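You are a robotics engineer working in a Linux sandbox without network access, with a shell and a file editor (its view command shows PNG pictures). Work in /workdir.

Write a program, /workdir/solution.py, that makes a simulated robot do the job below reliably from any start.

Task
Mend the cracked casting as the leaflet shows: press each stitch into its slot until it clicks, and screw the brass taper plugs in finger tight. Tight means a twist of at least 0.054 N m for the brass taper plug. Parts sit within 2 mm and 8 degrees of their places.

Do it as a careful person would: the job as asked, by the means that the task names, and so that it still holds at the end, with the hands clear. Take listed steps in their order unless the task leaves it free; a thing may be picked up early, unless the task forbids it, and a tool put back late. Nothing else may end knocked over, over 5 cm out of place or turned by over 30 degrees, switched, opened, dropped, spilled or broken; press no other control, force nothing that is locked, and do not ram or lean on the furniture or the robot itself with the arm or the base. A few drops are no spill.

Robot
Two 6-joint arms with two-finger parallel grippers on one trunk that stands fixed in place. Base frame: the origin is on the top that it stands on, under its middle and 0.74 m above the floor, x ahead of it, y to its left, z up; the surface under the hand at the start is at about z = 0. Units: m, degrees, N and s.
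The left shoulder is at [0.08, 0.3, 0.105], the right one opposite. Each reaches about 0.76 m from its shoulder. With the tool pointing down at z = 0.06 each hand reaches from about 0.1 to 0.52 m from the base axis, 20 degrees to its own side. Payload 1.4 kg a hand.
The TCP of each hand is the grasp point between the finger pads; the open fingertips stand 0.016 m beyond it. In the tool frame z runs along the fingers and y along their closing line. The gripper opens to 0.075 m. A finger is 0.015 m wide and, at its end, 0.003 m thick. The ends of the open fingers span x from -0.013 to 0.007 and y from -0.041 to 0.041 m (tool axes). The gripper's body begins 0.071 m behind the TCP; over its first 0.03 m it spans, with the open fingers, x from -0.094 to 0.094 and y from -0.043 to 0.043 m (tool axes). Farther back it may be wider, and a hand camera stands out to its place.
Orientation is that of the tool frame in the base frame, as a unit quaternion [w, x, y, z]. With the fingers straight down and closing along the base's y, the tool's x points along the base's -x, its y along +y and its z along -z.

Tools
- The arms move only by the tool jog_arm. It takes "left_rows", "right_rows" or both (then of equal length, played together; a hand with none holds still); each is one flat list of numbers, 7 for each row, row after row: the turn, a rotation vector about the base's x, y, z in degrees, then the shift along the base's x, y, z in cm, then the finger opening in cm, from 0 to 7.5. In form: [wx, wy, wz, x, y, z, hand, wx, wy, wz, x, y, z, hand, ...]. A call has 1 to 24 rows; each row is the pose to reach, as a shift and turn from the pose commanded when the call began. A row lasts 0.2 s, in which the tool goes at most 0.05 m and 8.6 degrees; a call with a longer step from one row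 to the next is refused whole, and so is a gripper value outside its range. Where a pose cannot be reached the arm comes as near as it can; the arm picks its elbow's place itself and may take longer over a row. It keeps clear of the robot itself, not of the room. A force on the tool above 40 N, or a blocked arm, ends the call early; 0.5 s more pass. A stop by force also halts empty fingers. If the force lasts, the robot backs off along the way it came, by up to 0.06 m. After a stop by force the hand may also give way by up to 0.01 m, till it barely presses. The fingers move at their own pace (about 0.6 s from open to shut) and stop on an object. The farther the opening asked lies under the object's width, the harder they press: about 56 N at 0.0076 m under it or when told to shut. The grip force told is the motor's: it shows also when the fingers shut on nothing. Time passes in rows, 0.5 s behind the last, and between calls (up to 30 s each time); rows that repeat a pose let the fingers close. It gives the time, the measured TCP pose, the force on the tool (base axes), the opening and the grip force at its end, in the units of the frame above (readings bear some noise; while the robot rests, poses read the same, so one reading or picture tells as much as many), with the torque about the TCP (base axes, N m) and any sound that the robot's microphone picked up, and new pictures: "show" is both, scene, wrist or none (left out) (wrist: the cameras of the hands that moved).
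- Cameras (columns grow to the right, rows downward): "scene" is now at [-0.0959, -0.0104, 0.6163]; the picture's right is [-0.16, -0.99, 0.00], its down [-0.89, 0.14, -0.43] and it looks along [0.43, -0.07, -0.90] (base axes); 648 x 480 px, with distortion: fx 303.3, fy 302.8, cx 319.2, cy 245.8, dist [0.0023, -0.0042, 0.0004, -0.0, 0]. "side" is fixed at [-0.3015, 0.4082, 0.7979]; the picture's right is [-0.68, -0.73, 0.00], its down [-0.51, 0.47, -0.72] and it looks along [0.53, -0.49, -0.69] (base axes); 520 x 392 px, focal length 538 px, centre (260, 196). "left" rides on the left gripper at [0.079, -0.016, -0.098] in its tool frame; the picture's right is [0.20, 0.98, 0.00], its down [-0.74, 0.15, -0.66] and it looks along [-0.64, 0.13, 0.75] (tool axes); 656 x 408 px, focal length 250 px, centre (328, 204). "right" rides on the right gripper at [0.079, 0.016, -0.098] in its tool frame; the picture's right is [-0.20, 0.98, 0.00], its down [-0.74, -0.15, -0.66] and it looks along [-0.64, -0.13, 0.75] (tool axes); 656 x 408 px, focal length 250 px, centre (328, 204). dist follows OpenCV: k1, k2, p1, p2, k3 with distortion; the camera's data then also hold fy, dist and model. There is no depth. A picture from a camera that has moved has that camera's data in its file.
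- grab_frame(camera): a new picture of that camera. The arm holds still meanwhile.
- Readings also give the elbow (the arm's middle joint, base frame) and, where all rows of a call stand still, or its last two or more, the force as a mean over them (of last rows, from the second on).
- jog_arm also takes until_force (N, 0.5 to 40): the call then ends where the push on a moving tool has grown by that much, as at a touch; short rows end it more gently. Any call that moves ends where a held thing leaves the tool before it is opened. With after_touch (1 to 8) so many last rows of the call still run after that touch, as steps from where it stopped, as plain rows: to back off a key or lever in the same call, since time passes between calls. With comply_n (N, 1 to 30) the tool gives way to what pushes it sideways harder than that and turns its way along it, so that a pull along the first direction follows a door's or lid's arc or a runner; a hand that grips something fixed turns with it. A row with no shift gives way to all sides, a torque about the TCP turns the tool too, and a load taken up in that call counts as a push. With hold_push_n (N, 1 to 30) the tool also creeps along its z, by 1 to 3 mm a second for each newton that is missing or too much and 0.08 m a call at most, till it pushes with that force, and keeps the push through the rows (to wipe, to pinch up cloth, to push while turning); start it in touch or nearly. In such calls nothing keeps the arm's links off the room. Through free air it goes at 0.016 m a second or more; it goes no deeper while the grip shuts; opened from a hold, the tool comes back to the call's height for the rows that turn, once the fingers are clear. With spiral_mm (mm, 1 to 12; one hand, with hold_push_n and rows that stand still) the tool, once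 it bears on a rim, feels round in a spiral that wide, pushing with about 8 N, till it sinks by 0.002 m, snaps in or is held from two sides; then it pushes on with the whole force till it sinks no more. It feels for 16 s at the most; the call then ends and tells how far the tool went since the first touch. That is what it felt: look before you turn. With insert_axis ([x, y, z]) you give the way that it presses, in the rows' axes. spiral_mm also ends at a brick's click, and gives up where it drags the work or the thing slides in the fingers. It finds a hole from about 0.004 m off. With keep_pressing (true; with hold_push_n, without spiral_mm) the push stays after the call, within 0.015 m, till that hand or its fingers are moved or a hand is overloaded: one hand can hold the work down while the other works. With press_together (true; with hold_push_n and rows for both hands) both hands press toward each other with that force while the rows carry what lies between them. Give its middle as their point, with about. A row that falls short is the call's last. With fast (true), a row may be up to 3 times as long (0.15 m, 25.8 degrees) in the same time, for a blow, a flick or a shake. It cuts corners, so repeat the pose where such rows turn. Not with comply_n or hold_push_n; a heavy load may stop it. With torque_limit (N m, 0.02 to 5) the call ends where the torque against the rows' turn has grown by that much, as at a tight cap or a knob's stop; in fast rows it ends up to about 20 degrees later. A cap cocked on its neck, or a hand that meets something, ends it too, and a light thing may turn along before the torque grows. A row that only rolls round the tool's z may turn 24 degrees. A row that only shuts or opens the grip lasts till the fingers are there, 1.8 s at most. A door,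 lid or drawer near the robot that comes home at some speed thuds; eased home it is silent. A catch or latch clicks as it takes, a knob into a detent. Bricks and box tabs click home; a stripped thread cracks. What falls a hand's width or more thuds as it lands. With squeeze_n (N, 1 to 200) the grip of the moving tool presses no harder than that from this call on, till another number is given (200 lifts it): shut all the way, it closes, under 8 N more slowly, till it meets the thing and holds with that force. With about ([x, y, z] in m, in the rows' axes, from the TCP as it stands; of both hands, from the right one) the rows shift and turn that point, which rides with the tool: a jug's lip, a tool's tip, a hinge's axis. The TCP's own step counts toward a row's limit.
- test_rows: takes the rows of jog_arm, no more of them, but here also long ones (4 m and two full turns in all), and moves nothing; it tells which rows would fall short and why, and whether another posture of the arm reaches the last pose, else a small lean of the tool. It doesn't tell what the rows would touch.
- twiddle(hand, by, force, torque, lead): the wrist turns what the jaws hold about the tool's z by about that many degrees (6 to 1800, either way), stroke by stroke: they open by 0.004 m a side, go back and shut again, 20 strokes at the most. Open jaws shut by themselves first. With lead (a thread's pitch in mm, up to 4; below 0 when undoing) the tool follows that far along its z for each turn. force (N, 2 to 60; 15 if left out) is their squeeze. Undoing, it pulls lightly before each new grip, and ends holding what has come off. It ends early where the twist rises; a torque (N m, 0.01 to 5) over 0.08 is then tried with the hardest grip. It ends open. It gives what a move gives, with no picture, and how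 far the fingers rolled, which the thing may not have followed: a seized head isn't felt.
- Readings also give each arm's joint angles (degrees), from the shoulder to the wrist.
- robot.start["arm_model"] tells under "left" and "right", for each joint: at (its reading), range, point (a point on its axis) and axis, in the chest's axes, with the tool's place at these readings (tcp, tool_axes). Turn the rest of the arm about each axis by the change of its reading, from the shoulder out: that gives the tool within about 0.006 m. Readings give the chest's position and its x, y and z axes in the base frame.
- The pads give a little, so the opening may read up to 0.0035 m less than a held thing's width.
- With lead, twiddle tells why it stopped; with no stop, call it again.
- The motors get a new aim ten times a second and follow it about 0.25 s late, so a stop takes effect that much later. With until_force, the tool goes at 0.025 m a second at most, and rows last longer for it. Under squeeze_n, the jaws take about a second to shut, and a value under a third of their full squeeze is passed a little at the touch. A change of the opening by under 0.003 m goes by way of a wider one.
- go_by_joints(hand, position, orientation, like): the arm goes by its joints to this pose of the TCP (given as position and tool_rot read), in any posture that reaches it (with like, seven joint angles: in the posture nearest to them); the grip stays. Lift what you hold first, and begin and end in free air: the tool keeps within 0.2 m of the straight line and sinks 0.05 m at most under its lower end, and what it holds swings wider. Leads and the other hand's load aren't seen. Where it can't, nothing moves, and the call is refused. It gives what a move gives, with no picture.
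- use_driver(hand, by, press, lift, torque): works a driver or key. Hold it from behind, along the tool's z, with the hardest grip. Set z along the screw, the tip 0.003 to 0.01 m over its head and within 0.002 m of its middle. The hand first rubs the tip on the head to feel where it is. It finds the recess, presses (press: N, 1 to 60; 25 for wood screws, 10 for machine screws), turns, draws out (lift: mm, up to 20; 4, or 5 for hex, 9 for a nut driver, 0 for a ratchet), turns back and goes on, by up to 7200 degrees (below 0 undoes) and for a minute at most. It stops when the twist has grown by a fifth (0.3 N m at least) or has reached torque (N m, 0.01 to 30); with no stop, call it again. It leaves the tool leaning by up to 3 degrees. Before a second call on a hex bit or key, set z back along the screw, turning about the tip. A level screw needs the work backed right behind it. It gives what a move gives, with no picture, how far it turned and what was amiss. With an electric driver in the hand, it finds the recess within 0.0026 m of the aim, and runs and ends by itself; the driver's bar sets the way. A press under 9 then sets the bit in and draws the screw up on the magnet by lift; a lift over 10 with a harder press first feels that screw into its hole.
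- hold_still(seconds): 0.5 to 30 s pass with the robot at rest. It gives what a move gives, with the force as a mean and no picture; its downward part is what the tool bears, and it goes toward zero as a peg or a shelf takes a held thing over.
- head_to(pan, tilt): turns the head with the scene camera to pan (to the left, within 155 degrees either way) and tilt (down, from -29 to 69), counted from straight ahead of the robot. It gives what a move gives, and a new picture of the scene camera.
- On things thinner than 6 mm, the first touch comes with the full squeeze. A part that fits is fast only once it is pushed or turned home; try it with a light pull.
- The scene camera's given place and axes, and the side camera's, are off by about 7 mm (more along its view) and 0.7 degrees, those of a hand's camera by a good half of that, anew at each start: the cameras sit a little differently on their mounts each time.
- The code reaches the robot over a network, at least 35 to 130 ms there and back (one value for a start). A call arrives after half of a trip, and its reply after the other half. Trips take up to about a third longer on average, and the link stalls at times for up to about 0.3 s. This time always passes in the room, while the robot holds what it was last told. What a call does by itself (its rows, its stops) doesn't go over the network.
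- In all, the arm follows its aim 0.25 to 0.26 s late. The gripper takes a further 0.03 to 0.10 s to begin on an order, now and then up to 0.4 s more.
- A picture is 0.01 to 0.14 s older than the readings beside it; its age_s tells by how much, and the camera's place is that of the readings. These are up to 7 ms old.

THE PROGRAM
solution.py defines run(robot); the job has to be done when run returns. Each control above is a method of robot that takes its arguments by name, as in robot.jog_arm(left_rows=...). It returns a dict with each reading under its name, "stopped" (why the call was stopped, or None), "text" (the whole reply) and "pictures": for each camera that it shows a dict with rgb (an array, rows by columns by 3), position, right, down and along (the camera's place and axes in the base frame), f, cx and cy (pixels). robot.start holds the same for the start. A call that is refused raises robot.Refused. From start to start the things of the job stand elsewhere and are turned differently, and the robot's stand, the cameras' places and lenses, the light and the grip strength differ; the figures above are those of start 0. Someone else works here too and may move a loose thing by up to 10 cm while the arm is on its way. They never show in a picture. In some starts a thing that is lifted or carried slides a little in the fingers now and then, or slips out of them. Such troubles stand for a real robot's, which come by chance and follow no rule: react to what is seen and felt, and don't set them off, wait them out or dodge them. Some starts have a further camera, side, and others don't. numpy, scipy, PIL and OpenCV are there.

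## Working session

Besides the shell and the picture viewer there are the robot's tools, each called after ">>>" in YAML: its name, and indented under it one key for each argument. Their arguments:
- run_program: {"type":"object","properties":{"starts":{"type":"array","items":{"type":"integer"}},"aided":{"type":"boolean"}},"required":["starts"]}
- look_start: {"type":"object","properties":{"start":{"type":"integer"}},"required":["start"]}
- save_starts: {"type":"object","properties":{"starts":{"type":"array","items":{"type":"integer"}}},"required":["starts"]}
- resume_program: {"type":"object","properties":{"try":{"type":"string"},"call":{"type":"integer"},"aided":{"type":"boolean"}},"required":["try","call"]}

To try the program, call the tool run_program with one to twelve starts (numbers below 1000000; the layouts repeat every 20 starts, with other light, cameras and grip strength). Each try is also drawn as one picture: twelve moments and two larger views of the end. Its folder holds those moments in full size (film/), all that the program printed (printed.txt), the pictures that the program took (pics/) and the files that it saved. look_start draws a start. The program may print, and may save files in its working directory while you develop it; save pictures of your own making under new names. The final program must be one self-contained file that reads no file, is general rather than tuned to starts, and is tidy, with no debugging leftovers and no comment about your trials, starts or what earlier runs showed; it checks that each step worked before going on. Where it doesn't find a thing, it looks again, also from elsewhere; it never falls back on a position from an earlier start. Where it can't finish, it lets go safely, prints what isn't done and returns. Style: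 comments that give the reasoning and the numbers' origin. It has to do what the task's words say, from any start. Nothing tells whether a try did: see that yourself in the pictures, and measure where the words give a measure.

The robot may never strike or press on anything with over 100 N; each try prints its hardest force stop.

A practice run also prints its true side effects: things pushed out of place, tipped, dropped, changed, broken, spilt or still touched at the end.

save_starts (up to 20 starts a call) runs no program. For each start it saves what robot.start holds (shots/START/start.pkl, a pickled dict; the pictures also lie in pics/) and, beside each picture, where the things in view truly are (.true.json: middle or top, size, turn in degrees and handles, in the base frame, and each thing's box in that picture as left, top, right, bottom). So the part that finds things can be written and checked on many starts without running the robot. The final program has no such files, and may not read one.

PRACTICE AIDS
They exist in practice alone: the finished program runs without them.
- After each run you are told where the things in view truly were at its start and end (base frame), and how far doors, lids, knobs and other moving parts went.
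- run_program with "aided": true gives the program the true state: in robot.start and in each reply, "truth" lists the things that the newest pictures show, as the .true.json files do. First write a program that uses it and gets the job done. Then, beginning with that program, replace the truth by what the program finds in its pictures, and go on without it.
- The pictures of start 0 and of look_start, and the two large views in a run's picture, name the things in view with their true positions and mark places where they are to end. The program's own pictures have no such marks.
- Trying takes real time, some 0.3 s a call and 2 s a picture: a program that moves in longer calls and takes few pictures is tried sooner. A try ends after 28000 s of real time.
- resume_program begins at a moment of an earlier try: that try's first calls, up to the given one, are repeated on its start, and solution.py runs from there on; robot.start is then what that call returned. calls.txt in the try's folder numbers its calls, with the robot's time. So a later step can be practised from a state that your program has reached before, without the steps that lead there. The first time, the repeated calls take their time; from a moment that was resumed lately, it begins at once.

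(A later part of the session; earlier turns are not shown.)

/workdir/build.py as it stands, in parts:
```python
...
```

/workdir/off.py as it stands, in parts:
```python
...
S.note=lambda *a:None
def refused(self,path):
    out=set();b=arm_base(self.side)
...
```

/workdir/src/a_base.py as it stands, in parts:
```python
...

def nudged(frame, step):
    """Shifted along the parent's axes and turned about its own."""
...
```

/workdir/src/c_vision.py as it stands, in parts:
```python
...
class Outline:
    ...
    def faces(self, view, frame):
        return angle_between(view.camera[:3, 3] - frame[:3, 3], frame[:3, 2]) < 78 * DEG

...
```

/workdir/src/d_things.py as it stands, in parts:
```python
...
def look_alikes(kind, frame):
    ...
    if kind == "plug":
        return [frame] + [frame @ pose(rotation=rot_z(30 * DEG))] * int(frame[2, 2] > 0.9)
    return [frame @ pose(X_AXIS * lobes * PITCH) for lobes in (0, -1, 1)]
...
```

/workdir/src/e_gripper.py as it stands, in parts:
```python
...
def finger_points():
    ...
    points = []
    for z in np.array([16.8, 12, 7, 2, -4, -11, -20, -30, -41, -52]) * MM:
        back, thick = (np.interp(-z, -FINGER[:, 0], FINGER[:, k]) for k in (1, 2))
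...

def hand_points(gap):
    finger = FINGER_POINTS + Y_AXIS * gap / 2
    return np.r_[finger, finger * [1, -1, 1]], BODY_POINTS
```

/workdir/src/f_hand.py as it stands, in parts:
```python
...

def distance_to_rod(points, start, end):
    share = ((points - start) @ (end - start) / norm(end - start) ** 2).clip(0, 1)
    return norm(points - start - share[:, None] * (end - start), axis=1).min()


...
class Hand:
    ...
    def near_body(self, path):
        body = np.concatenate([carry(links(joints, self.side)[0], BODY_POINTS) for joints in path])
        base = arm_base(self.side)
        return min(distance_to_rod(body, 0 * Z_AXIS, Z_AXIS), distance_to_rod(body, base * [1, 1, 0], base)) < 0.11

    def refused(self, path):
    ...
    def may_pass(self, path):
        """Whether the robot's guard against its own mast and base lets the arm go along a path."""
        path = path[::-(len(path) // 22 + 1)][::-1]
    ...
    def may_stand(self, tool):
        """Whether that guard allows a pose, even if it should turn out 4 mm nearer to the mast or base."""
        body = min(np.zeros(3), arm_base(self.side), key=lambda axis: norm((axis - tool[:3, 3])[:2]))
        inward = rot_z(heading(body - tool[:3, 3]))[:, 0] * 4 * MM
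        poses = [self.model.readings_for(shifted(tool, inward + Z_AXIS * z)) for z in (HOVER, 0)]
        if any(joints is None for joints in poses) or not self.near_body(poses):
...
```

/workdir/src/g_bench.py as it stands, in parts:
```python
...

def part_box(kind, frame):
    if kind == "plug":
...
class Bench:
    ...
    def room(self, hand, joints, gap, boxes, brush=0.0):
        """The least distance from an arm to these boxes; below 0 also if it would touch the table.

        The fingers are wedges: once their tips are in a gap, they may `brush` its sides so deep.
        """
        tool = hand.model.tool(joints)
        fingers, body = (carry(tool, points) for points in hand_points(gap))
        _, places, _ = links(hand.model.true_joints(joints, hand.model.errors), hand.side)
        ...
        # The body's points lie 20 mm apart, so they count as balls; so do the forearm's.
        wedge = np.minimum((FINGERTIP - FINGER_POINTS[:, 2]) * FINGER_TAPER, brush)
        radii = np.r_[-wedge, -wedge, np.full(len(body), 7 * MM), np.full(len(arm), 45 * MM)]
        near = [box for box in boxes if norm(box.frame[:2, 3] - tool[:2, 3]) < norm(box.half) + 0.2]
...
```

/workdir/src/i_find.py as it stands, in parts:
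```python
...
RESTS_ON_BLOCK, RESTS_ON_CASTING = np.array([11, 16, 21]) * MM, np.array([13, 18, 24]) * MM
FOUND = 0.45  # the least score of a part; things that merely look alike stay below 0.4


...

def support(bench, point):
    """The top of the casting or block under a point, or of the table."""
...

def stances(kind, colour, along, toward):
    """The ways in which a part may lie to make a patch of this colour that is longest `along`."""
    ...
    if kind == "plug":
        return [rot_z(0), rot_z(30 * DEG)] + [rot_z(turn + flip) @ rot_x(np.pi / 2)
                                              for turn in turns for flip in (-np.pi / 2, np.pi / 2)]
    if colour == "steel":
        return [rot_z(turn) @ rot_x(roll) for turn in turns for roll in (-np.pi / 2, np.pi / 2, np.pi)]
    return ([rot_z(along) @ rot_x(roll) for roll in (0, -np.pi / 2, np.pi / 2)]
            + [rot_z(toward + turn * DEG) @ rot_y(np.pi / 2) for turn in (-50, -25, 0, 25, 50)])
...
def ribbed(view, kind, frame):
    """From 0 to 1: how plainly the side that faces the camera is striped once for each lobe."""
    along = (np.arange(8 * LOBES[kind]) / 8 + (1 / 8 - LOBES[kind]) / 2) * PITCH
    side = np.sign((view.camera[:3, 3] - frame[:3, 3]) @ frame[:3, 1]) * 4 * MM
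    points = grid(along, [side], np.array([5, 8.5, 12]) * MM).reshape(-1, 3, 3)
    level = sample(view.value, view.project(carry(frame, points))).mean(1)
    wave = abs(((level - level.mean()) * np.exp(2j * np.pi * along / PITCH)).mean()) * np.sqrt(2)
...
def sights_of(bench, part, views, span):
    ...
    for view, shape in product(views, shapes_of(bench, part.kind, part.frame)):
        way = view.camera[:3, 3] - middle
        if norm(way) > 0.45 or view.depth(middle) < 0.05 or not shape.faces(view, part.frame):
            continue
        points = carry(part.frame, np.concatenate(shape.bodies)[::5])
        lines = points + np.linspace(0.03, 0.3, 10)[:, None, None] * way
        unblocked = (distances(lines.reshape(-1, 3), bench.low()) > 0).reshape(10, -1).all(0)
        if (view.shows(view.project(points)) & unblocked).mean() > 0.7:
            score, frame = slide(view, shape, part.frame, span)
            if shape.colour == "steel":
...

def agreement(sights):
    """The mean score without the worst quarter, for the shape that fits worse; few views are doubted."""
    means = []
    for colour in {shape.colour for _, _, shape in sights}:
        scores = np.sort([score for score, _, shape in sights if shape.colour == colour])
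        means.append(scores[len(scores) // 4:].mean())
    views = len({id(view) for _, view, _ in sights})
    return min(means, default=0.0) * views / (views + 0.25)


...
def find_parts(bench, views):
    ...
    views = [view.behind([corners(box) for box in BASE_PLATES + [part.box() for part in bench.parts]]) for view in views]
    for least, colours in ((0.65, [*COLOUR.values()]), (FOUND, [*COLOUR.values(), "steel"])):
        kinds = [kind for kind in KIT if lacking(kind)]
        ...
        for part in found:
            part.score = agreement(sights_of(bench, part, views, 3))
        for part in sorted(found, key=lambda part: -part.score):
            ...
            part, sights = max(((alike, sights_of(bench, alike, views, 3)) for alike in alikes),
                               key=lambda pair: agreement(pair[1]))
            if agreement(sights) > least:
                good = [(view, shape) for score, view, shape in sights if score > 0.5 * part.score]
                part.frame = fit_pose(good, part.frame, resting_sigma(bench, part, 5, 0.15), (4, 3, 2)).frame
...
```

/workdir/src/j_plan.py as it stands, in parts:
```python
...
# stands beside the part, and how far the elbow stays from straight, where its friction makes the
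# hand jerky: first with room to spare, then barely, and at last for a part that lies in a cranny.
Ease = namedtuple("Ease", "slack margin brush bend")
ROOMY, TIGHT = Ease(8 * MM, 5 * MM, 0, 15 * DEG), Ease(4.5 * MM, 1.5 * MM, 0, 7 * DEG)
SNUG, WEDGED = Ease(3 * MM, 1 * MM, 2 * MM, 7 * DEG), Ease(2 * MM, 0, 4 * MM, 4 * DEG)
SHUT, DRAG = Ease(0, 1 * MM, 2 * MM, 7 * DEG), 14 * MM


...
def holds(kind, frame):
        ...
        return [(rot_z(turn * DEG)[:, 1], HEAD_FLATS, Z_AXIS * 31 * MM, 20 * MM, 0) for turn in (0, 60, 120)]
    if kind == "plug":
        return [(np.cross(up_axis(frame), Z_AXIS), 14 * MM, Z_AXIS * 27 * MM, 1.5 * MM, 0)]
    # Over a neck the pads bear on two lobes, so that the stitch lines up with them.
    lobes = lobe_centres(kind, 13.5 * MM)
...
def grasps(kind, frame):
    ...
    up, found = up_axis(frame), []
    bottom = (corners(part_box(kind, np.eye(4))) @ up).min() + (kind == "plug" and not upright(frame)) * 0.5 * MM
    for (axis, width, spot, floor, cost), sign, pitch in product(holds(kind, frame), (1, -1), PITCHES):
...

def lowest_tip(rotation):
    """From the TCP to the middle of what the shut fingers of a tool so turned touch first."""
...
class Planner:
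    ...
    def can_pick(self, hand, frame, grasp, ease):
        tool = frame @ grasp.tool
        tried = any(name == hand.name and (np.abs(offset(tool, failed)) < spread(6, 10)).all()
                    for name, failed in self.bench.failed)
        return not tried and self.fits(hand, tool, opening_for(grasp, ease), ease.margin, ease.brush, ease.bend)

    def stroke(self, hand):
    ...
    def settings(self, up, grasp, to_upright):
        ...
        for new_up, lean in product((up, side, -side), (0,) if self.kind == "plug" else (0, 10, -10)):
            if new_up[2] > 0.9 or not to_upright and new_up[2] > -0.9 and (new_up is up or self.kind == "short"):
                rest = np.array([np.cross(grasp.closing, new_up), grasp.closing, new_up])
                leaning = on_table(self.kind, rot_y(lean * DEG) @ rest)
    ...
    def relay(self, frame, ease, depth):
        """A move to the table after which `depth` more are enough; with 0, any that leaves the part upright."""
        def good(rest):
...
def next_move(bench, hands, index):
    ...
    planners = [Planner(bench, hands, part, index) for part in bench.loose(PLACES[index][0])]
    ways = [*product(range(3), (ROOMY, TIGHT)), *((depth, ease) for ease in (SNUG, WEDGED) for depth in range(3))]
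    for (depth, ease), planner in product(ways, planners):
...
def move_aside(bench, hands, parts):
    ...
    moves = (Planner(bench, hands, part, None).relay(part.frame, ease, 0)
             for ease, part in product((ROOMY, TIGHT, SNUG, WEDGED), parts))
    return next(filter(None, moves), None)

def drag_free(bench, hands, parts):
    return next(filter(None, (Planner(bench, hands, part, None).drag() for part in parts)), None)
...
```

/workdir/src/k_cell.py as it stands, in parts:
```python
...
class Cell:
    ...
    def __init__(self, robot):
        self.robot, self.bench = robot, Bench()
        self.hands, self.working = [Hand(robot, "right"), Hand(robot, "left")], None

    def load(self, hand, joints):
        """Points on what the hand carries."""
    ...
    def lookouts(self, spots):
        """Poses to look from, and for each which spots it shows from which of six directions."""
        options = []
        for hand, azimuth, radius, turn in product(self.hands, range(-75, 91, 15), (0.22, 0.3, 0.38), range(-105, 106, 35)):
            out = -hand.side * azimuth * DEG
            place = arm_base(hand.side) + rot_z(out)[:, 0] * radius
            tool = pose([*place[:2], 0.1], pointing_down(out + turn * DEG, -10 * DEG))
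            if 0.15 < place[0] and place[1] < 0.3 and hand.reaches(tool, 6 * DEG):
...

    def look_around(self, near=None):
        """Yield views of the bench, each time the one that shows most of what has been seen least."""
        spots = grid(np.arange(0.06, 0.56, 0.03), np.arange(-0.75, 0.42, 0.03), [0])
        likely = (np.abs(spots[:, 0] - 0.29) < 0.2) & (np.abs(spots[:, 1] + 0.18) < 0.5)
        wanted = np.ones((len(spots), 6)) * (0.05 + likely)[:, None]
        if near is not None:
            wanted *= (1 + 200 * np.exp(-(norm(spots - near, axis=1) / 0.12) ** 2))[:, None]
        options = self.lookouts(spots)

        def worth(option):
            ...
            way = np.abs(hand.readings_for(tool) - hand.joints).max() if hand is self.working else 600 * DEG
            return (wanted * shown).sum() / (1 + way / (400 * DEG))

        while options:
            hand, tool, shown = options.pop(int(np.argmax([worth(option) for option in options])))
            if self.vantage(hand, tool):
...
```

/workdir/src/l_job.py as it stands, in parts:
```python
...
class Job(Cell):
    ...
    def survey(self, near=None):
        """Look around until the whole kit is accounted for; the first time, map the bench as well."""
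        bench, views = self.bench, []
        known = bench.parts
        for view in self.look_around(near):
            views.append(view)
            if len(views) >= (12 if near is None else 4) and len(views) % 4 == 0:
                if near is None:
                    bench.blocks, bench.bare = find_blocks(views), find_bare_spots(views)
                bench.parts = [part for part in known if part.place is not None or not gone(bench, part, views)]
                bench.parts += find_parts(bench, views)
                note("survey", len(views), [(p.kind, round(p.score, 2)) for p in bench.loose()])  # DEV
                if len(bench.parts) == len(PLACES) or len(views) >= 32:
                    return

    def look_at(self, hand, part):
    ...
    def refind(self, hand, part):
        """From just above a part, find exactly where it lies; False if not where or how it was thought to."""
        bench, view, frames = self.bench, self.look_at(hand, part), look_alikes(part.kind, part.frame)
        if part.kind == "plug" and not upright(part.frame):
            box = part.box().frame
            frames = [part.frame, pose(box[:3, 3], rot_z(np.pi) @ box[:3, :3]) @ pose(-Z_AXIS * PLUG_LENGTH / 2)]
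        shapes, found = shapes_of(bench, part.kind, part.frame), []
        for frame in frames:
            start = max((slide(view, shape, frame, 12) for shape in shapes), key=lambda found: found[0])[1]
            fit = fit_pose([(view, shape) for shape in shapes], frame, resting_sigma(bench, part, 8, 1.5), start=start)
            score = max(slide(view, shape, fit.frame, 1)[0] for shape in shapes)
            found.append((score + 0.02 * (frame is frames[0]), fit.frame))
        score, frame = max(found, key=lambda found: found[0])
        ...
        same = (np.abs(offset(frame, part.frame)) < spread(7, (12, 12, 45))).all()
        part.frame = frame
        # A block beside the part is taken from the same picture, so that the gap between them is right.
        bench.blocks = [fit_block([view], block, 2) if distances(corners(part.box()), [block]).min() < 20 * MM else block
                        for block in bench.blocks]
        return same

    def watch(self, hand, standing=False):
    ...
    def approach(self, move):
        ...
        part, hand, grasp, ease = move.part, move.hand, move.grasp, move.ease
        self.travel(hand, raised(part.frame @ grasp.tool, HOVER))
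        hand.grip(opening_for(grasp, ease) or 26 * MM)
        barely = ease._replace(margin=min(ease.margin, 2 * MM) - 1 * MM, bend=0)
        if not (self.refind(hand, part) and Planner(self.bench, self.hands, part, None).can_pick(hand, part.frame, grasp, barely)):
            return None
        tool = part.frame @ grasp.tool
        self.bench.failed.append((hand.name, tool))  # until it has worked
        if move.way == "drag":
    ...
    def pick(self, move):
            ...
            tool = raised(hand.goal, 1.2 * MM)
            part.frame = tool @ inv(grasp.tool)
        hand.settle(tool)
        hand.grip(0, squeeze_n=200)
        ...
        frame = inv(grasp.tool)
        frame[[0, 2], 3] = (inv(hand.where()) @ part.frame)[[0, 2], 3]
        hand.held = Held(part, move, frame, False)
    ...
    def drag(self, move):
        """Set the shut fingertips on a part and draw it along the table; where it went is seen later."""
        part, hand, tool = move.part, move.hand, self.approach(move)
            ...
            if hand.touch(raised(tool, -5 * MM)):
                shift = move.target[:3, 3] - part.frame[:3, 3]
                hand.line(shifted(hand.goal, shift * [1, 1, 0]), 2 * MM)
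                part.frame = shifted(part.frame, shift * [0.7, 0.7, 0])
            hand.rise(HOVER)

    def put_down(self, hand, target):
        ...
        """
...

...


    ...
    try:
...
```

```bash
cd /workdir && cat ed.py && cat > p1.py <<'EOF'
from ed import sub
# ---- base
sub('a_base.py','''def nudged(frame, step):''','''def about(point, rotation):
    """A turn that leaves a point where it is."""
    return pose(point - rotation @ point, rotation)


def nudged(frame, step):''')
# ---- vision
sub('c_vision.py','frame[:3, 2]) < 78 * DEG','frame[:3, 2]) < 70 * DEG')
sub('d_things.py','int(frame[2, 2] > 0.9)','int(abs(frame[2, 2]) > 0.9)')
# ---- gripper
sub('e_gripper.py','[16.8, 12, 7, 2, -4, -11, -20, -30, -41, -52]','[16.8, 14.5, 12, 9.5, 7, 4, 1, -3, -7, -11, -16, -22, -30, -41, -52]')
sub('e_gripper.py','''def hand_points(gap):
    finger = FINGER_POINTS + Y_AXIS * gap / 2
''','''def hand_points(gap, brush=0.0):
    """The fingers are wedges: once their tips are in a gap, their outer faces may `brush` its sides so deep."""
    wedge = np.minimum((FINGERTIP - FINGER_POINTS[:, 2]) * FINGER_TAPER, brush) * (FINGER_POINTS[:, 1] > 0)
    finger = FINGER_POINTS + Y_AXIS * (gap / 2 - wedge[:, None])
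''')
# ---- bench
sub('g_bench.py','''        """The least distance from an arm to these boxes; below 0 also if it would touch the table.

        The fingers are wedges: once their tips are in a gap, they may `brush` its sides so deep.
        """
''','''        """The least distance from an arm to these boxes; below 0 also if it would touch the table."""
''')
sub('g_bench.py','for points in hand_points(gap))','for points in hand_points(gap, brush))')
sub('g_bench.py','''        wedge = np.minimum((FINGERTIP - FINGER_POINTS[:, 2]) * FINGER_TAPER, brush)
        radii = np.r_[-wedge, -wedge, np.full''','''        radii = np.r_[np.zeros(len(fingers)), np.full''')
sub('g_bench.py','''def part_box(kind, frame):''','''def unblocked(points, eye, boxes):
    """For each point, whether the nearer half of its line of sight passes these boxes."""
    lines = points + np.linspace(0.03, 0.5, 20)[:, None, None] * (eye - points)
    return (distances(lines.reshape(-1, 3), boxes) > 0).reshape(20, -1).all(0)


def part_box(kind, frame):''')
# ---- hand
sub('f_hand.py','''def distance_to_rod(points, start, end):
    share = ((points - start) @ (end - start) / norm(end - start) ** 2).clip(0, 1)
    return norm(points - start - share[:, None] * (end - start), axis=1).min()
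''','''def nearest_pillar(points):
    """The level way from these points to the nearest of the head's mast and the arms' two bases."""
    ways = (np.array([np.zeros(3), arm_base(1), arm_base(-1)])[:, None] - points).reshape(-1, 3) * [1, 1, 0]
    return ways[np.argmin(norm(ways, axis=1))]
''')
sub('f_hand.py','''        base = arm_base(self.side)
        return min(distance_to_rod(body, 0 * Z_AXIS, Z_AXIS), distance_to_rod(body, base * [1, 1, 0], base)) < 0.11
''','''        return norm(nearest_pillar(body)) < 0.12
''')
sub('f_hand.py',"guard against its own mast and base lets","guard against meeting itself lets")
sub('f_hand.py','''4 mm nearer to the mast or base."""
        body = min(np.zeros(3), arm_base(self.side), key=lambda axis: norm((axis - tool[:3, 3])[:2]))
        inward = rot_z(heading(body - tool[:3, 3]))[:, 0] * 4 * MM
''','''4 mm nearer to the mast or a base."""
        inward = rot_z(heading(nearest_pillar(tool[:3, 3] - self.model.errors[:3])))[:, 0] * 4 * MM
''')
# ---- find
sub('i_find.py','''FOUND = 0.45  # the least score of a part; things that merely look alike stay below 0.4
''','''
# Scores: a part in plain view has more than SURE, and things that merely look alike less than FOUND.
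SURE, FOUND, SUSPECT = 0.62, 0.45, 0.3
''')
sub('i_find.py','''def support(bench, point):''','''def lies_flat(frame):
    return abs(frame[2, 2]) < 0.5


def support(bench, point):''')
sub('i_find.py','''def stances(kind''','''def points_on(shape, frame):
    return carry(frame, np.concatenate(shape.bodies)[::5])


def stances(kind''')
sub('i_find.py','''        return [rot_z(0), rot_z(30 * DEG)] + [rot_z(turn + flip) @ rot_x(np.pi / 2)
                                              for turn in turns for flip in (-np.pi / 2, np.pi / 2)]
    if colour == "steel":
        return [rot_z(turn) @ rot_x(roll) for turn in turns for roll in (-np.pi / 2, np.pi / 2, np.pi)]
''','''        return ([rot_z(turn) @ rot_x(roll) for turn in (0, 30 * DEG) for roll in (0, np.pi)]
                + [rot_z(turn + flip) @ rot_x(np.pi / 2) for turn in turns for flip in (-np.pi / 2, np.pi / 2)])
    if colour == "steel":
        return ([rot_z(turn) @ rot_x(roll) for turn in turns for roll in (-np.pi / 2, np.pi / 2, np.pi)]
                + [rot_z(turn * DEG) @ rot_y(np.pi / 2) for turn in range(0, 360, 30)])
''')
sub('i_find.py','''    """From 0 to 1: how plainly the side that faces the camera is striped once for each lobe."""
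''','''    """From 0 to 1: how plainly the side that faces the camera is striped once for each lobe."""
    eye = carry(inv(frame), view.camera[:3, 3])
    if abs(eye[1]) < 0.4 * norm(eye):  # seen this slantwise, the stripes can't be told
        return 0.85
''')
sub('i_find.py','''    side = np.sign((view.camera[:3, 3] - frame[:3, 3]) @ frame[:3, 1]) * 4 * MM
    points = grid(along, [side], np''','''    points = grid(along, [np.sign(eye[1]) * 4 * MM], np''')
sub('i_find.py','''        way = view.camera[:3, 3] - middle
        if norm(way) > 0.45 or view.depth(middle) < 0.05 or not shape.faces(view, part.frame):
            continue
        points = carry(part.frame, np.concatenate(shape.bodies)[::5])
        lines = points + np.linspace(0.03, 0.3, 10)[:, None, None] * way
        unblocked = (distances(lines.reshape(-1, 3), bench.low()) > 0).reshape(10, -1).all(0)
        if (view.shows(view.project(points)) & unblocked).mean() > 0.7:
''','''        eye, points = view.camera[:3, 3], points_on(shape, part.frame)
        if norm(eye - middle) > 0.45 or view.depth(middle) < 0.05 or not shape.faces(view, part.frame):
            continue
        if (view.shows(view.project(points)) & unblocked(points, eye, bench.low())).mean() > 0.7:
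''')
sub('i_find.py','''    """The mean score without the worst quarter, for the shape that fits worse; few views are doubted."""
    means = []
    for colour in {shape.colour for _, _, shape in sights}:
''','''    """The mean score without the worst quarter, for the shape that fits worse.

    Few views are doubted, and so is a stitch whose discs no view has shown.
    """
    means, colours = [], {shape.colour for _, _, shape in sights}
    for colour in colours:
''')
sub('i_find.py','''views / (views + 0.25)
''','''views / (views + 0.25) * (0.7 if colours == {"steel"} else 1)
''')
sub('i_find.py','''((0.65, [*COLOUR.values()]), (FOUND, [*COLOUR.values(), "steel"]))''','''((SURE, [*COLOUR.values()]), (SUSPECT, [*COLOUR.values(), "steel"]))''')
sub('i_find.py','''            if agreement(sights) > least:
''','''            part.score = agreement(sights)
            if part.score > least:
''')
# ---- plan
sub('j_plan.py','''# hand jerky: first with room to spare, then barely, and at last for a part that lies in a cranny.
Ease = namedtuple("Ease", "slack margin brush bend")
''','''# hand jerky: first with room to spare, then barely, and at last for a part that lies in a cranny.
# Close to its own base a hand must also roll away from it; closing then tips the part square.
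Ease = namedtuple("Ease", "slack margin brush bend roll", defaults=[0.0])
''')
sub('j_plan.py','''SHUT, DRAG = Ease(0, 1 * MM, 2 * MM, 7 * DEG), 14 * MM
''','''LAST_RESORTS = [SNUG, *(TIGHT._replace(slack=ROOMY.slack, roll=roll * DEG) for roll in (25, -25)), WEDGED]
SHUT, DRAG = Ease(0, 1.5 * MM, 0, 7 * DEG), 14 * MM
''')
sub('j_plan.py','''    if kind == "plug":
        return [(np.cross(up_axis(frame), Z_AXIS), 14 * MM, Z_AXIS * 27 * MM, 1.5 * MM, 0)]
''','''    if kind == "plug" and not lies_flat(frame):
        return [(Y_AXIS, HEAD_FLATS, Z_AXIS * 27 * MM, 1.5 * MM, 0)]
    if kind == "plug":
        across = np.cross(up_axis(frame), Z_AXIS)
        return [(across, 14 * MM, Z_AXIS * 27 * MM, 1.5 * MM, 0)] + [
            (Z_AXIS, PLUG_LENGTH, Z_AXIS * PLUG_LENGTH / 2 + across * aside * MM, 1.5 * MM, 2 + abs(aside) / 3)
            for aside in (0, 4, -4)]
''')
sub('j_plan.py','''(kind == "plug" and not upright(frame)) * 0.5 * MM''','''(kind == "plug" and lies_flat(frame)) * 0.5 * MM''')
sub('j_plan.py','''def lowest_tip(rotation):''','''def pick_pose(frame, grasp, ease):
    return frame @ grasp.tool @ about(PAD, rot_x(ease.roll))


def lowest_tip(rotation):''')
sub('j_plan.py','''        tool = frame @ grasp.tool
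        tried = any(name == hand.name and (np.abs(offset(tool, failed)) < spread(6, 10)).all()
                    for name, failed in self.bench.failed)
        return not tried and self.fits(hand, tool, opening_for(grasp, ease), ease.margin, ease.brush, ease.bend)
''','''        """Whether a grasp that has not failed before fits, and the camera sees the part on the way there."""
        tool = pick_pose(frame, grasp, ease)
        if any(name == hand.name and (np.abs(offset(tool, failed)) < spread(6, 10)).all() for name, failed in self.bench.failed):
            return False
        return (self.fits(hand, tool, opening_for(grasp, ease), ease.margin, ease.brush, ease.bend)
                and unblocked(points_on(shapes_of(self.bench, self.kind, frame)[-1], frame),
                              carry(raised(tool, HOVER), hand.mount[:3, 3]), self.boxes).mean() > 0.5)
''')
sub('j_plan.py','''            if new_up[2] > 0.9 or not to_upright and new_up[2] > -0.9 and (new_up is up or self.kind == "short"):
''','''            halfway = up[2] < -0.9 and (self.kind == "plug" or abs(new_up[1]) > 0.9) or self.kind == "short"
            if new_up[2] > 0.9 or not to_upright and new_up[2] > -0.9 and (new_up is up or halfway):
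''')
sub('j_plan.py','for ease in (SNUG, WEDGED) for depth','for ease in LAST_RESORTS for depth')
sub('j_plan.py','product((ROOMY, TIGHT, SNUG, WEDGED), parts))','product((ROOMY, TIGHT, *LAST_RESORTS), parts))')
sub('j_plan.py','''with 0, any that leaves the part upright."""''','''with 0, any move."""''')
# ---- cell
sub('k_cell.py','''    def look_around(self, near=None):
        """Yield views of the bench, each time the one that shows most of what has been seen least."""
''','''    def look_around(self, focus):
        """Yield views of the bench, each time the one that shows most of what has been seen least.

        The surroundings of the points in `focus`, each with its radius, count far more; the list may change.
        """
''')
sub('k_cell.py','''        if near is not None:
            wanted *= (1 + 200 * np.exp(-(norm(spots - near, axis=1) / 0.12) ** 2))[:, None]
''','')
sub('k_cell.py','''            return (wanted * shown).sum() / (1 + way / (400 * DEG))

        while options:
''','''            return (wanted * shown).sum(1) @ stress / (1 + way / (400 * DEG))

        while options:
            stress = sum((np.exp(-(norm((spots - point)[:, :2], axis=1) / radius) ** 2) * 3 / radius ** 2
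                          for point, radius in focus), np.ones(len(spots)))
''')
# ---- job
sub('l_job.py','''        """Look around until the whole kit is accounted for; the first time, map the bench as well."""
        bench, views = self.bench, []
        known = bench.parts
        for view in self.look_around(near):
''','''        """Look around until the whole kit is accounted for; the first time, map the bench as well.

        What may be a part, but is in doubt, is looked at from other sides.
        """
        bench, views, focus = self.bench, [], [] if near is None else [(near, 0.12)]
        known = bench.parts
        for view in self.look_around(focus):
''')
sub('l_job.py','''                bench.parts += find_parts(bench, views)
                note("survey", len(views), [(p.kind, round(p.score, 2)) for p in bench.loose()])  # DEV
                if len(bench.parts) == len(PLACES) or len(views) >= 32:
                    return
''','''                found, least = find_parts(bench, views), SURE if len(views) < 24 else FOUND
                bench.parts += [part for part in found if part.score >= least]
                focus[:] = [(part.middle(), 0.03) for part in found if part.score < least]
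                note("survey", len(views), [(p.kind, round(p.score, 2), p.middle() / MM) for p in found])  # DEV
                if len(bench.parts) == len(PLACES) or len(views) >= 36:
                    return
''')
sub('l_job.py','''        """From just above a part, find exactly where it lies; False if not where or how it was thought to."""
        bench, view, frames = self.bench, self.look_at(hand, part), look_alikes(part.kind, part.frame)
        if part.kind == "plug" and not upright(part.frame):
            box = part.box().frame
            frames = [part.frame, pose(box[:3, 3], rot_z(np.pi) @ box[:3, :3]) @ pose(-Z_AXIS * PLUG_LENGTH / 2)]
        shapes, found = shapes_of(bench, part.kind, part.frame), []
        for frame in frames:
''','''        """From just above a part, its exact pose; None if it lies elsewhere or otherwise than was thought."""
        bench, whole, frames = self.bench, self.look_at(hand, part), look_alikes(part.kind, part.frame)
        if part.kind == "plug" and lies_flat(part.frame):
            frames.append(about(part.middle(), rot_z(np.pi)) @ part.frame)
        shapes, found = shapes_of(bench, part.kind, part.frame), []
        view = whole.behind([corners(box) for box in bench.low() if support(bench, part.middle()) == 0
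                             and unblocked(points_on(shapes[-1], part.frame), whole.camera[:3, 3], [box]).mean() < 0.9])
        for frame in frames:
''')
sub('l_job.py','score + 0.02 * (frame is frames[0])','score + 0.04 * (frame is frames[0])')
sub('l_job.py','''        part.frame = frame
        # A block beside the part is taken from the same picture, so that the gap between them is right.
        bench.blocks = [fit_block([view], block, 2)''','''        # An error in height is the hand's, for the part rests on something. A block beside the part
        # is taken from the same picture, so that the gap between them is right.
        part.frame = raised(frame, part.frame[2, 3] - frame[2, 3])
        bench.blocks = [fit_block([whole], block, 2)''')
sub('l_job.py','''        return same
''','''        return frame if same else None
''')
sub('l_job.py','''        self.travel(hand, raised(part.frame @ grasp.tool, HOVER))
        hand.grip(opening_for(grasp, ease) or 26 * MM)
        barely = ease._replace(margin=min(ease.margin, 2 * MM) - 1 * MM, bend=0)
        if not (self.refind(hand, part) and Planner(self.bench, self.hands, part, None).can_pick(hand, part.frame, grasp, barely)):
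            return None
        tool = part.frame @ grasp.tool
''','''        self.travel(hand, raised(pick_pose(part.frame, grasp, ease), HOVER))
        hand.grip(opening_for(grasp, ease) or 26 * MM)
        seen, barely = self.refind(hand, part), ease._replace(margin=min(ease.margin, 2 * MM) - 1 * MM, bend=0)
        if seen is None or not Planner(self.bench, self.hands, part, None).can_pick(hand, part.frame, grasp, barely):
            return None
        tool = pick_pose(seen, grasp, ease)
''')
sub('l_job.py','''            part.frame = tool @ inv(grasp.tool)
''','')
sub('l_job.py','''(inv(hand.where()) @ part.frame)[[0, 2], 3]''','''(inv(hand.where()) @ tool @ frame)[[0, 2], 3]''')
sub('l_job.py','''        """Set the shut fingertips on a part and draw it along the table; where it went is seen later."""''','''        """Press the shut fingertips on a part with about 7 N, draw or roll it aside, and see where it went."""''')
sub('l_job.py','''                shift = move.target[:3, 3] - part.frame[:3, 3]
                hand.line(shifted(hand.goal, shift * [1, 1, 0]), 2 * MM)
                part.frame = shifted(part.frame, shift * [0.7, 0.7, 0])
            hand.rise(HOVER)
''','''                shift = (move.target - part.frame)[:3, 3] * [1, 1, 0]
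                hand.line(raised(hand.goal, -3 * MM), 2 * MM)
                hand.line(shifted(hand.goal, shift), 2 * MM)
                part.frame = shifted(part.frame, shift / 2)
            hand.rise(HOVER)
            hand.grip(26 * MM)
            self.refind(hand, part)
''')
sub('l_job.py','''raised(hole @ pose(rotation=rot_z(turn)) @ inv(hole) @ hand.goal,''','''raised(about(hole[:3, 3], rot_z(turn)) @ hand.goal,''')
sub('l_job.py','''        push = 1.5 * MM * (end < start and hole[2, 3] > CASTING_TOP''','''        push = 1.5 * MM * (hole[2, 3] > CASTING_TOP''')
sub('l_job.py','''        yaw = self.twist(hand, place_frame(self.bench, index, foot), facing, first)
''','''        yaw = facing
''')
sub('l_job.py','''    pad, sigma = flip @ pose(PAD), spread(''','''    pad, sigma = carry(flip, PAD), spread(''')
sub('l_job.py','''        frames = [pad @ pose(rotation=rot_y(turn * DEG)) @ inv(pad) @ frame
                  for frame in look_alikes(kind, last) for turn in turns]''','''        frames = [about(pad, rot_y(turn * DEG)) @ frame for frame in look_alikes(kind, last) for turn in turns]''')
EOF
python3 p1.py && python3 build.py x_dev.py && grep -n "distance_to_rod" *.py | grep -v "^solution\|^lib"
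```

```text
def sub(f,a,b):
    f=f if f.startswith('/') or not f[1]=='_' or f.startswith('x_') else '/workdir/src/'+f
    s=open(f).read();assert s.count(a)==1,(f,s.count(a),a);open(f,'w').write(s.replace(a,b))
off.py:9:        if distance_to_rod(P,0*Z_AXIS,Z_AXIS)<0.033 or distance_to_rod(P,b*[1,1,0],b)<0.062: out.add(k)
p1.py:39:sub('f_hand.py','''def distance_to_rod(points, start, end):
p1.py:48:        return min(distance_to_rod(body, 0 * Z_AXIS, Z_AXIS), distance_to_rod(body, base * [1, 1, 0], base)) < 0.11
t17.py:10:    D.append((('row' in t and not re.search(r'row [\d, ]*8',t.split('(')[0])),mast,distance_to_rod(A,np.zeros(3),Z_AXIS),distance_to_rod(pl[3:5],np.zeros(3),Z_AXIS),distance_to_rod(F,*base),distance_to_rod(B,*base),distance_to_rod(B,pl[1],pl[2]),distance_to_rod(pl[3:5],pl[1],pl[2])))
```

```bash
cd /workdir && cat > p2.py <<'EOF'
from ed import sub
sub('l_job.py','''        kind = PLACES[index][0]
        for _ in range(20):
            move = self.choose(index)
            if move is None:
                if not self.bench.loose(kind) or not self.bench.failed:
                    raise Trouble(f"no {kind} part was found that a hand can take")
                self.bench.failed.clear()
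                continue
''','''        kind, fresh_starts = PLACES[index][0], 0
        for _ in range(20):
            move = self.choose(index)
            if move is None:
                if fresh_starts == 2:
                    raise Trouble(f"no {kind} part was found that a hand can take")
                fresh_starts += 1
                self.start_afresh(kind)
                continue
''')
sub('l_job.py','''            except Trouble as trouble:
                print(f"Place''','''            except (Trouble, self.robot.Refused) as trouble:
                print(f"Place''')
sub('l_job.py','''self.survey(near=move.hand.where()[:3, 3] * [1, 1, 0])''','''self.survey(near=move.hand.where()[:3, 3])''')
sub('l_job.py','''    def let_go(self):
        """Get the working hand free and empty: what it holds goes back to where it came from."""
''','''    def start_afresh(self, kind):
        """Forget all that is known of the loose parts of a kind, and what has failed, and look for them anew."""
        bench, wanted = self.bench, self.bench.loose(kind)
        bench.parts, bench.failed, bench.missed = [part for part in bench.parts if part not in wanted], [], []
        self.survey(near=wanted[0].middle() if wanted else bench.casting[:3, 3])
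        self.park()

    def let_go(self):
        """Get the working hand free and empty; what it holds goes to a free spot, or else straight down."""
''')
sub('l_job.py','''        if hand.held is None or hand.gap < 4 * MM or hand.push(raised(hand.goal, height), PULL):
            self.release(hand, min(max(hand.gap + 8 * MM, 19 * MM), WIDE_OPEN))
            hand.rise(height)
        else:
            self.put_down(hand, hand.held.part.frame)
''','''        with suppress(Trouble):
            if hand.held and hand.gap > 4 * MM and not hand.push(raised(hand.goal, height), PULL):
                with suppress(Trouble):
                    return self.put_down(hand, spot_for(self.bench, hand))
                hand.touch(raised(hand.goal, -hand.goal[2, 3]))
        self.release(hand, min(max(hand.gap + 8 * MM, 19 * MM), WIDE_OPEN))
        with suppress(Trouble):
            hand.rise(height)
''')
sub('j_plan.py','''def drag_free(''','''def spot_for(bench, hand):
    """Where a hand can get rid of the part that it holds."""
    part, grasp = hand.held.part, hand.held.move.grasp
    planner = Planner(bench, [hand], part, None)
    target = planner.set_down(hand, grasp, planner.settings(up_axis(part.frame), grasp, False), lambda rest: True)
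    if target is None:
        raise Trouble("no free spot is within reach")
    return target


def drag_free(''')
sub('l_job.py','''    except (Trouble, robot.Refused) as trouble:
        print(f"Stopped''','''    except Exception as trouble:  # whatever has gone wrong, the hands must still be taken clear
        import traceback; traceback.print_exc()  # DEV
        print(f"Stopped''')
sub('k_cell.py','''        self.hands, self.working = [Hand(robot, "right"), Hand(robot, "left")], None
''','''        self.hands, self.working = [Hand(robot, "right"), Hand(robot, "left")], None
        self.searches = 0
''')
sub('k_cell.py','''        """Poses to look from, and for each which spots it shows from which of six directions."""
        options = []
''','''        """Poses to look from, other ones in each search, and which spots each shows from which of six directions."""
        options, skew = [], self.searches * 13 % 35
        self.searches += 1
''')
sub('k_cell.py','pointing_down(out + turn * DEG, -10 * DEG))','pointing_down(out + (turn + skew) * DEG, -10 * DEG))')
EOF
python3 p2.py && python3 build.py x_dev.py && python3 - <<'EOF'
s=open('/workdir/off.py').read()
s=s.replace("def refused(self,path):","def distance_to_rod(points, start, end):\n    share = ((points - start) @ (end - start) / norm(end - start) ** 2).clip(0, 1)\n    return norm(points - start - share[:, None] * (end - start), axis=1).min()\ndef refused(self,path):")
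s=s.replace("<0.062: out.add(k)","<0.064 or distance_to_rod(P,b*[1,-1,0],b*[1,-1,3])<0.064: out.add(k)")
open('/workdir/off.py','w').write(s)
EOF
cat > t43.py <<'EOF'
# offline re-run of the survey's part finding on stored runs, against truth
from t36 import *
import time,sys
from multiprocessing import Pool
np.set_printoptions(precision=0,suppress=True,linewidth=170)
def one(run):
    job=first_job(run);V=survey_views(run,job);B0=job.bench
    B=Bench(B0.casting,B0.tall);B.blocks=find_blocks(V);B.bare=find_bare_spots(V);t=time.time();B.parts=find_parts(B,V)
    pickle.dump(B,open(f'v/bench_{run}.pkl','wb'))
    return '%s %d views %.0fs: '%(run,len(V),time.time()-t)+' '.join('%s%.2f%s'%(p.kind[0],p.score,'' if upright(p.frame) and p.score>0.62 else str(p.middle()/MM)+str(up_axis(p.frame))+str(p.frame[:3,2]*10)) for p in B.parts)
if __name__=='__main__':
    runs=sys.argv[1:] or sorted(r[5:] for r in glob.glob('runs/02[56]_*'))
    with Pool(2) as P:
        for s in P.imap(one,runs): print(s,flush=True)
EOF
OMP_NUM_THREADS=1 timeout 560 python3 t43.py
```

```text
025_start0 12 views 7s: p0.80 p0.79 p0.77 l0.75 m0.72 p0.72 s0.68 s0.66 p0.57[ 154. -254.    7.][0. 1. 0.][  0. -10.   0.] m0.51[192. -34.   9.][0. 0. 1.][-0. -0. 10.]multiprocessing.pool.RemoteTraceback: 
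"""
Traceback (most recent call last):
  File "/workdir/t43.py", line 7, in one
    job=first_job(run);V=survey_views(run,job);B0=job.bench
  File "/workdir/t36.py", line 5, in first_job
    n=[l.split()[2] for l in open(f'runs/{run}/notes.txt') if 'DUMP' in l][0];return undump(f'runs/{run}/{n}',None)
      ~~~~~~~~~~~~~~~~~~~~~~~~~~~~~~~~~~~~~~~~~~~~~~~~~~~~~~~~~~~~~~~~~~~~^^^
IndexError: list index out of range
"""

The above exception was the direct cause of the following exception:

Traceback (most recent call last):
  File "/workdir/t43.py", line 14, in <module>
    for s in P.imap(one,runs): print(s,flush=True)
             ~~~~~~^^^^^^^^^^
IndexError: list index out of range
```

```bash
cd /workdir && sed -i "s|for r in glob.glob('runs/02\[56\]_\*'))|for r in glob.glob('runs/02[56]_*') if glob.glob(r+'/fill*.pkl'))|" t43.py && OMP_NUM_THREADS=1 timeout 560 python3 t43.py
```

```text
025_start0 12 views 7s: p0.80 p0.79 p0.77 l0.75 m0.72 p0.72 s0.68 s0.66 p0.57[ 154. -254.    7.][0. 1. 0.][  0. -10.   0.] m0.51[192. -34.   9.][0. 0. 1.][-0. -0. 10.]
025_start11 12 views 7s: s0.82 p0.81 l0.80 p0.79 p0.70[462. -24.  18.][-0. -0. -1.][  0.  -0. -10.] p0.69 p0.69[457. -70.  18.][-0. -0. -1.][ -0.  -0. -10.] m0.68 s0.66 m0.60[243.   4.   8.][0. 0. 1.][ 0. -0. 10.]
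025_start15 12 views 8s: m0.82 p0.81 p0.81 p0.81 s0.79 p0.78 m0.76 p0.75 s0.67 l0.64
025_start5 12 views 3s: p0.83 m0.82 p0.81 p0.80 l0.79 p0.79 p0.79 s0.77 s0.74 m0.72
025_start6 12 views 5s: s0.85 p0.83 p0.80 p0.78 m0.77 p0.77 p0.76 l0.74 m0.68 s0.52[405. -24.   8.][0. 0. 1.][-0. -0. 10.]
025_start7 12 views 2s: m0.81 l0.80 p0.79 p0.78 s0.78 p0.78 p0.77 m0.76 s0.74 p0.74
025_start9 12 views 2s: s0.83 p0.81 m0.81 p0.80 p0.80 p0.78 m0.75 p0.75 s0.73 l0.70
026_start20 12 views 2s: s0.84 s0.82 l0.81 p0.78 p0.78 p0.77 m0.74 p0.66 p0.64[ 158. -262.    7.][0. 1. 0.][  1. -10.   0.] m0.64
026_start21 12 views 3s: m0.82 l0.82 p0.80 s0.80 p0.79 p0.79 s0.79 p0.76 p0.76 m0.71
026_start22 12 views 3s: m0.85 s0.82 p0.77 p0.77 p0.76 s0.74 l0.72 m0.72 p0.66 p0.77[ 269. -365.    6.][0. 1. 0.][ 5. -9. -0.]
026_start23 12 views 3s: l0.84 s0.83 s0.81 p0.80 p0.79 m0.79 p0.79 m0.78 p0.77 p0.72
026_start24 12 views 3s: s0.86 m0.82 s0.82 l0.81 p0.81 p0.80 p0.79 m0.78 p0.74 p0.59[ 354. -501.   18.][0. 0. 1.][ 0.  0. 10.]
026_start30 12 views 6s: p0.84 m0.82 s0.81 s0.80 p0.80 l0.77 p0.76[ 157. -430.    6.][0. 1. 0.][-10.   1.  -0.] p0.76[ 321. -420.    7.][0. 1. 0.][ 8. -6.  0.] p0.68 m0.53[361. 156.   5.][0. 1. 0.][ 9. -5.  0.]
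026_start31 12 views 3s: p0.87 s0.86 p0.85 l0.80 p0.80 s0.78 p0.80 p0.72[ 452. -347.    7.][0. 1. 0.][10.  0.  0.] m0.71 m0.66
026_start32 12 views 3s: p0.82 p0.82 p0.80 m0.79 s0.75 p0.75 m0.74 p0.72[252.  -5.   6.][0. 1. 0.][-4.  9. -0.] l0.72 s0.69
026_start34 12 views 3s: p0.82 s0.79 l0.78 s0.78 p0.77 m0.77 p0.76[ 257. -444.    6.][0. 1. 0.][-9.  4. -0.] m0.72 p0.70 p0.50[ 465. -329.    6.][0. 1. 0.][9. 4. 0.]
026_start37 12 views 3s: l0.83 s0.83 p0.81 m0.80 s0.80 p0.75 p0.71 p0.75 m0.68 p0.67
026_start38 32 views 19s: p0.87 l0.86 s0.86 p0.84 p0.84 p0.83 m0.83 p0.82 m0.77 s0.59[233. 125.  16.][-1. -0. -0.][-9.  3.  0.]
026_start39 12 views 2s: p0.85 p0.84 s0.83 p0.81 p0.80 p0.80 s0.78 m0.77 m0.74 l0.72
```

```bash
cd /workdir && cat > p3.py <<'EOF'
from ed import sub
sub('i_find.py','''def agreement(sights):
    """The mean score without the worst quarter, for the shape that fits worse.

    Few views are doubted, and so is a stitch whose discs no view has shown.
    """
''','''def agreement(part, sights):
    """The mean score without the worst quarter, for the shape that fits worse.

    Few views are doubted, and so are a stitch whose discs no view has shown and a part on its head.
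    """
''')
sub('i_find.py','''    return min(means, default=0.0) * views / (views + 0.25) * (0.7 if colours == {"steel"} else 1)
''','''    doubt = 0.7 if colours == {"steel"} else 0.8 if part.frame[2, 2] < -0.9 else 1
    return min(means, default=0.0) * views / (views + 0.25) * doubt
''')
sub('i_find.py','agreement(sights_of(bench, part, views, 3))','agreement(part, sights_of(bench, part, views, 3))')
sub('i_find.py','agreement(pair[1])','agreement(*pair)')
sub('i_find.py','part.score = agreement(sights)','part.score = agreement(part, sights)')
sub('l_job.py','''        if part.kind == "plug" and lies_flat(part.frame):
            frames.append(about(part.middle(), rot_z(np.pi)) @ part.frame)
''','''        if part.kind == "plug":  # from afar, its ends may have been confused
            frames.append(part.frame @ about(Z_AXIS * PLUG_LENGTH / 2, rot_y(np.pi)))
''')
sub('l_job.py','raised(frame, part.frame[2, 3] - frame[2, 3])','raised(frame, part.middle()[2] - part_box(part.kind, frame).frame[2, 3])')
EOF
python3 p3.py && python3 build.py x_dev.py && OMP_NUM_THREADS=1 python3 t43.py 025_start11 && (OMP_NUM_THREADS=1 timeout 500 python3 t25.py 026_start20 026_start22 026_start23 026_start30 026_start38 026_start39 > v/o1.txt & OMP_NUM_THREADS=1 timeout 500 python3 t25.py 025_start0 025_start11 026_start21 026_start24 026_start31 026_start32 026_start34 026_start37 > v/o2.txt; wait; cat v/o1.txt v/o2.txt)
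```

```text
025_start11 12 views 7s: s0.82 p0.81 l0.80 p0.79 p0.70 p0.69 m0.68 s0.66 m0.60[243.   4.   8.][0. 0. 1.][ 0. -0. 10.] p0.55[457. -70.  18.][-0. -0. -1.][ -0.  -0. -10.]
026_start20 10 l:ry0 | m:ry0 | m:ry0W(4s) | s:ly0>0@330,10 ry0 | s:ly0>0@330,10 ry0 | p:ry0 | p:ry0 | p:ry0 | p:rx-29>-29@370,-189 rx0 | p:NONE[array([ 158., -262.,    7.])] | 
026_start22 10 l:ry0 | m:ry40 | m:ry15 | s:ry15 | s:ly0>0@410,110 ry29 | p:ry0 | p:ry0 | p:ry0 | p:rx0 | p:r-0DRAG>0@263,-362 rx-35>55@350,-329 ry0 | 
026_start23 10 l:ly0 | m:ry30 | m:ry0 | s:ry0t | s:ly0>0@350,130 ry29 | p:rx0 | p:ry0 | p:rx0 | p:ry0 | p:rx-29>-29@330,-269 ry0 | 
026_start30 10 l:ry0 | m:ry15 | m:lz0>0@354,142 lx48>-32@350,148 ry-14 | s:ry0 | s:ry-14 | p:ry0 | p:ry0t | p:ry-30>-29@150,-509 ry0 | p:rx30>29@279,-534 rx-35>55@270,-549 ry0 | p:r-0DRAG>0@161,-427 rx0>0@168,-509 rx-35>55@150,-509 ry0 | 
026_start38 10 l:ry39 | m:ry0 | m:ry0 | s:ry29 | s:ry-29>50@189,68 ry0 | p:ry0 | p:ry0 | p:ry0 | p:ry0 | p:ry0 | 
026_start39 10 l:ry0 | m:ry0 | m:ry0 | s:ry0 | s:ry0 | p:ry0 | p:ry0 | p:ry0 | p:ry0 | p:ry0 | 
025_start0 10 l:ry0 | m:ry0 | m:ry0W(4s) | s:ly0>0@330,10 ry0 | s:ly0>0@330,10 ry0 | p:ry0 | p:ry0 | p:ry0 | p:rx-30>-29@350,-189 rx0 | p:NONE[array([ 154., -254.,    7.])] | 
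025_start11 10 l:ry15 | m:ry0 | m:ly14t>14@250,70 ry0 | s:ry0 | s:ry30 | p:rx0 | p:ry0 | p:rx0 | p:ry15>14@210,-89 ry0 | p:r-0DRAG>0@466,-60 r-14DRAG>14@466,-46 r-14DRAG>14@466,-32 r-14DRAG>14@466,-18 r-29DRAG>29@466,-4 | 
026_start21 10 l:ry0 | m:ry0 | m:ry0 | s:ry0 | s:ry0 | p:ry0 | p:ry0 | p:ry0 | p:rx0 | p:ry-14>-14@150,-129 ry0 | 
026_start24 10 l:ry0 | m:ry15 | m:ry0 | s:ry0 | s:ly0>0@370,70 ry14 | p:ry0 | p:ry0 | p:ry1 | p:ry0 | p:ry0 | 
026_start31 10 l:ry0 | m:ry0 | m:ly15t>14@270,50 ry0 | s:ry0 | s:ry30 | p:rx0 | p:ry0 | p:rx0 | p:rx0 | p:rz0>0@210,-207 rx-35>55@210,-189 ry0 | 
026_start32 10 l:ry30 | m:ry0 | m:ry0 | s:ry15 | s:ly15t>14@230,110 ry0 | p:ry0 | p:ry0 | p:ry0 | p:ry0t | p:lx49>-42@190,-9 ry0 | 
026_start34 10 l:*ry1>0@210,-209 ry0 | m:ry0 | m:ly0>0@390,190 ry39 | s:ry0 | s:ry14 | p:ry0 | p:ry0 | p:ry0t | p:rx30t>29@210,-467 rx-35>55@210,-449 ry0 | p:rx30S>29@210,-227 rx-35>55@210,-209 ry0 | 
026_start37 10 l:ry-15 | m:ry0 | m:ry15 | s:ry0 | s:ry0 | p:ry0 | p:ry0 | p:ry0 | p:ry0t | p:ry-15>-14@350,-409 ry0 | 
```

```bash
cd /workdir && cat > t44.py <<'EOF'
from t25 import *
def why2(run,at,ease=TIGHT):
    B=bench_of(run);job=Job(R);job.bench=B
    p=min(B.parts,key=lambda p:norm(p.middle()[:2]/MM-at));B.parts=[p]
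    print(run,p.middle()/MM,p.frame[:3,2]*10,'gap',distances(corners(p.box()),B.low()).min()/MM)
    pl=Planner(B,job.hands,p,9)
    for g in grasps(p.kind,p.frame):
        L=[]
        for h in pl.hands:
            tool=pick_pose(p.frame,g,ease);J=[h.model.readings_for(raised(tool,z)) for z in (0,HOVER)]
            if min(room_to_limits(j) for j in J)<3*DEG: continue
            rm=B.room(h,J[0],opening_for(g,ease),pl.boxes,ease.brush)/MM
            vis=unblocked(points_on(shapes_of(B,p.kind,p.frame)[-1],p.frame),carry(raised(tool,HOVER),h.mount[:3,3]),pl.boxes).mean()
            if rm>-1.5 and rm!=-1000: L.append('%s elbow%3.0f room%5.1f vis %.2f %s'%(h.name[0],J[0][2]/DEG,rm,vis,'' if h.may_stand(tool) else 'guard'))
        if L: print('  ','xyz'[np.argmax(abs(g.closing))],'p%4.0f cam%4.0f c%4.1f'%(g.pitch/DEG,heading(tool[:3,0])/DEG,g.cost),L)
    return plan_view(B,sc=3)[int(1860-at[0]*3)-300:int(1860-at[0]*3)+300,int(1560-at[1]*3)-300:int(1560-at[1]*3)+300]
if __name__=='__main__':
  ims=[why2('026_start20',(158,-262),SNUG),why2('026_start22',(269,-365),SNUG),why2('026_start30',(157,-430),SNUG)]
  show([cv2.resize(i,(400,400)) for i in ims],3)
EOF
python3 t44.py
```

```text
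026_start20 [ 158. -262.    7.] [  1. -10.   0.] gap 2.6207987654229132
   z p -15 cam   4 c 3.5 ['r elbow163 room  0.9 vis 0.95 guard']
   z p -15 cam   4 c 4.8 ['r elbow163 room  4.9 vis 0.95 guard']
   z p  15 cam-176 c 4.8 ['r elbow155 room  0.2 vis 1.00 guard']
   z p  30 cam-176 c 5.0 ['r elbow160 room  0.7 vis 1.00 guard']
   z p  40 cam-175 c 6.0 ['r elbow163 room  3.0 vis 1.00 guard']
   z p  30 cam-176 c 6.3 ['r elbow160 room  4.3 vis 1.00 guard']
   z p  40 cam-175 c 7.3 ['r elbow163 room -1.0 vis 1.00 guard']
   z p  40 cam-175 c 7.3 ['r elbow162 room  4.4 vis 1.00 guard']
026_start22 [ 269. -365.    6.] [ 5. -9. -0.] gap 3.8129307101300602
026_start30 [ 157. -430.    6.] [-10.   1.  -0.] gap 6.935740423515331
```

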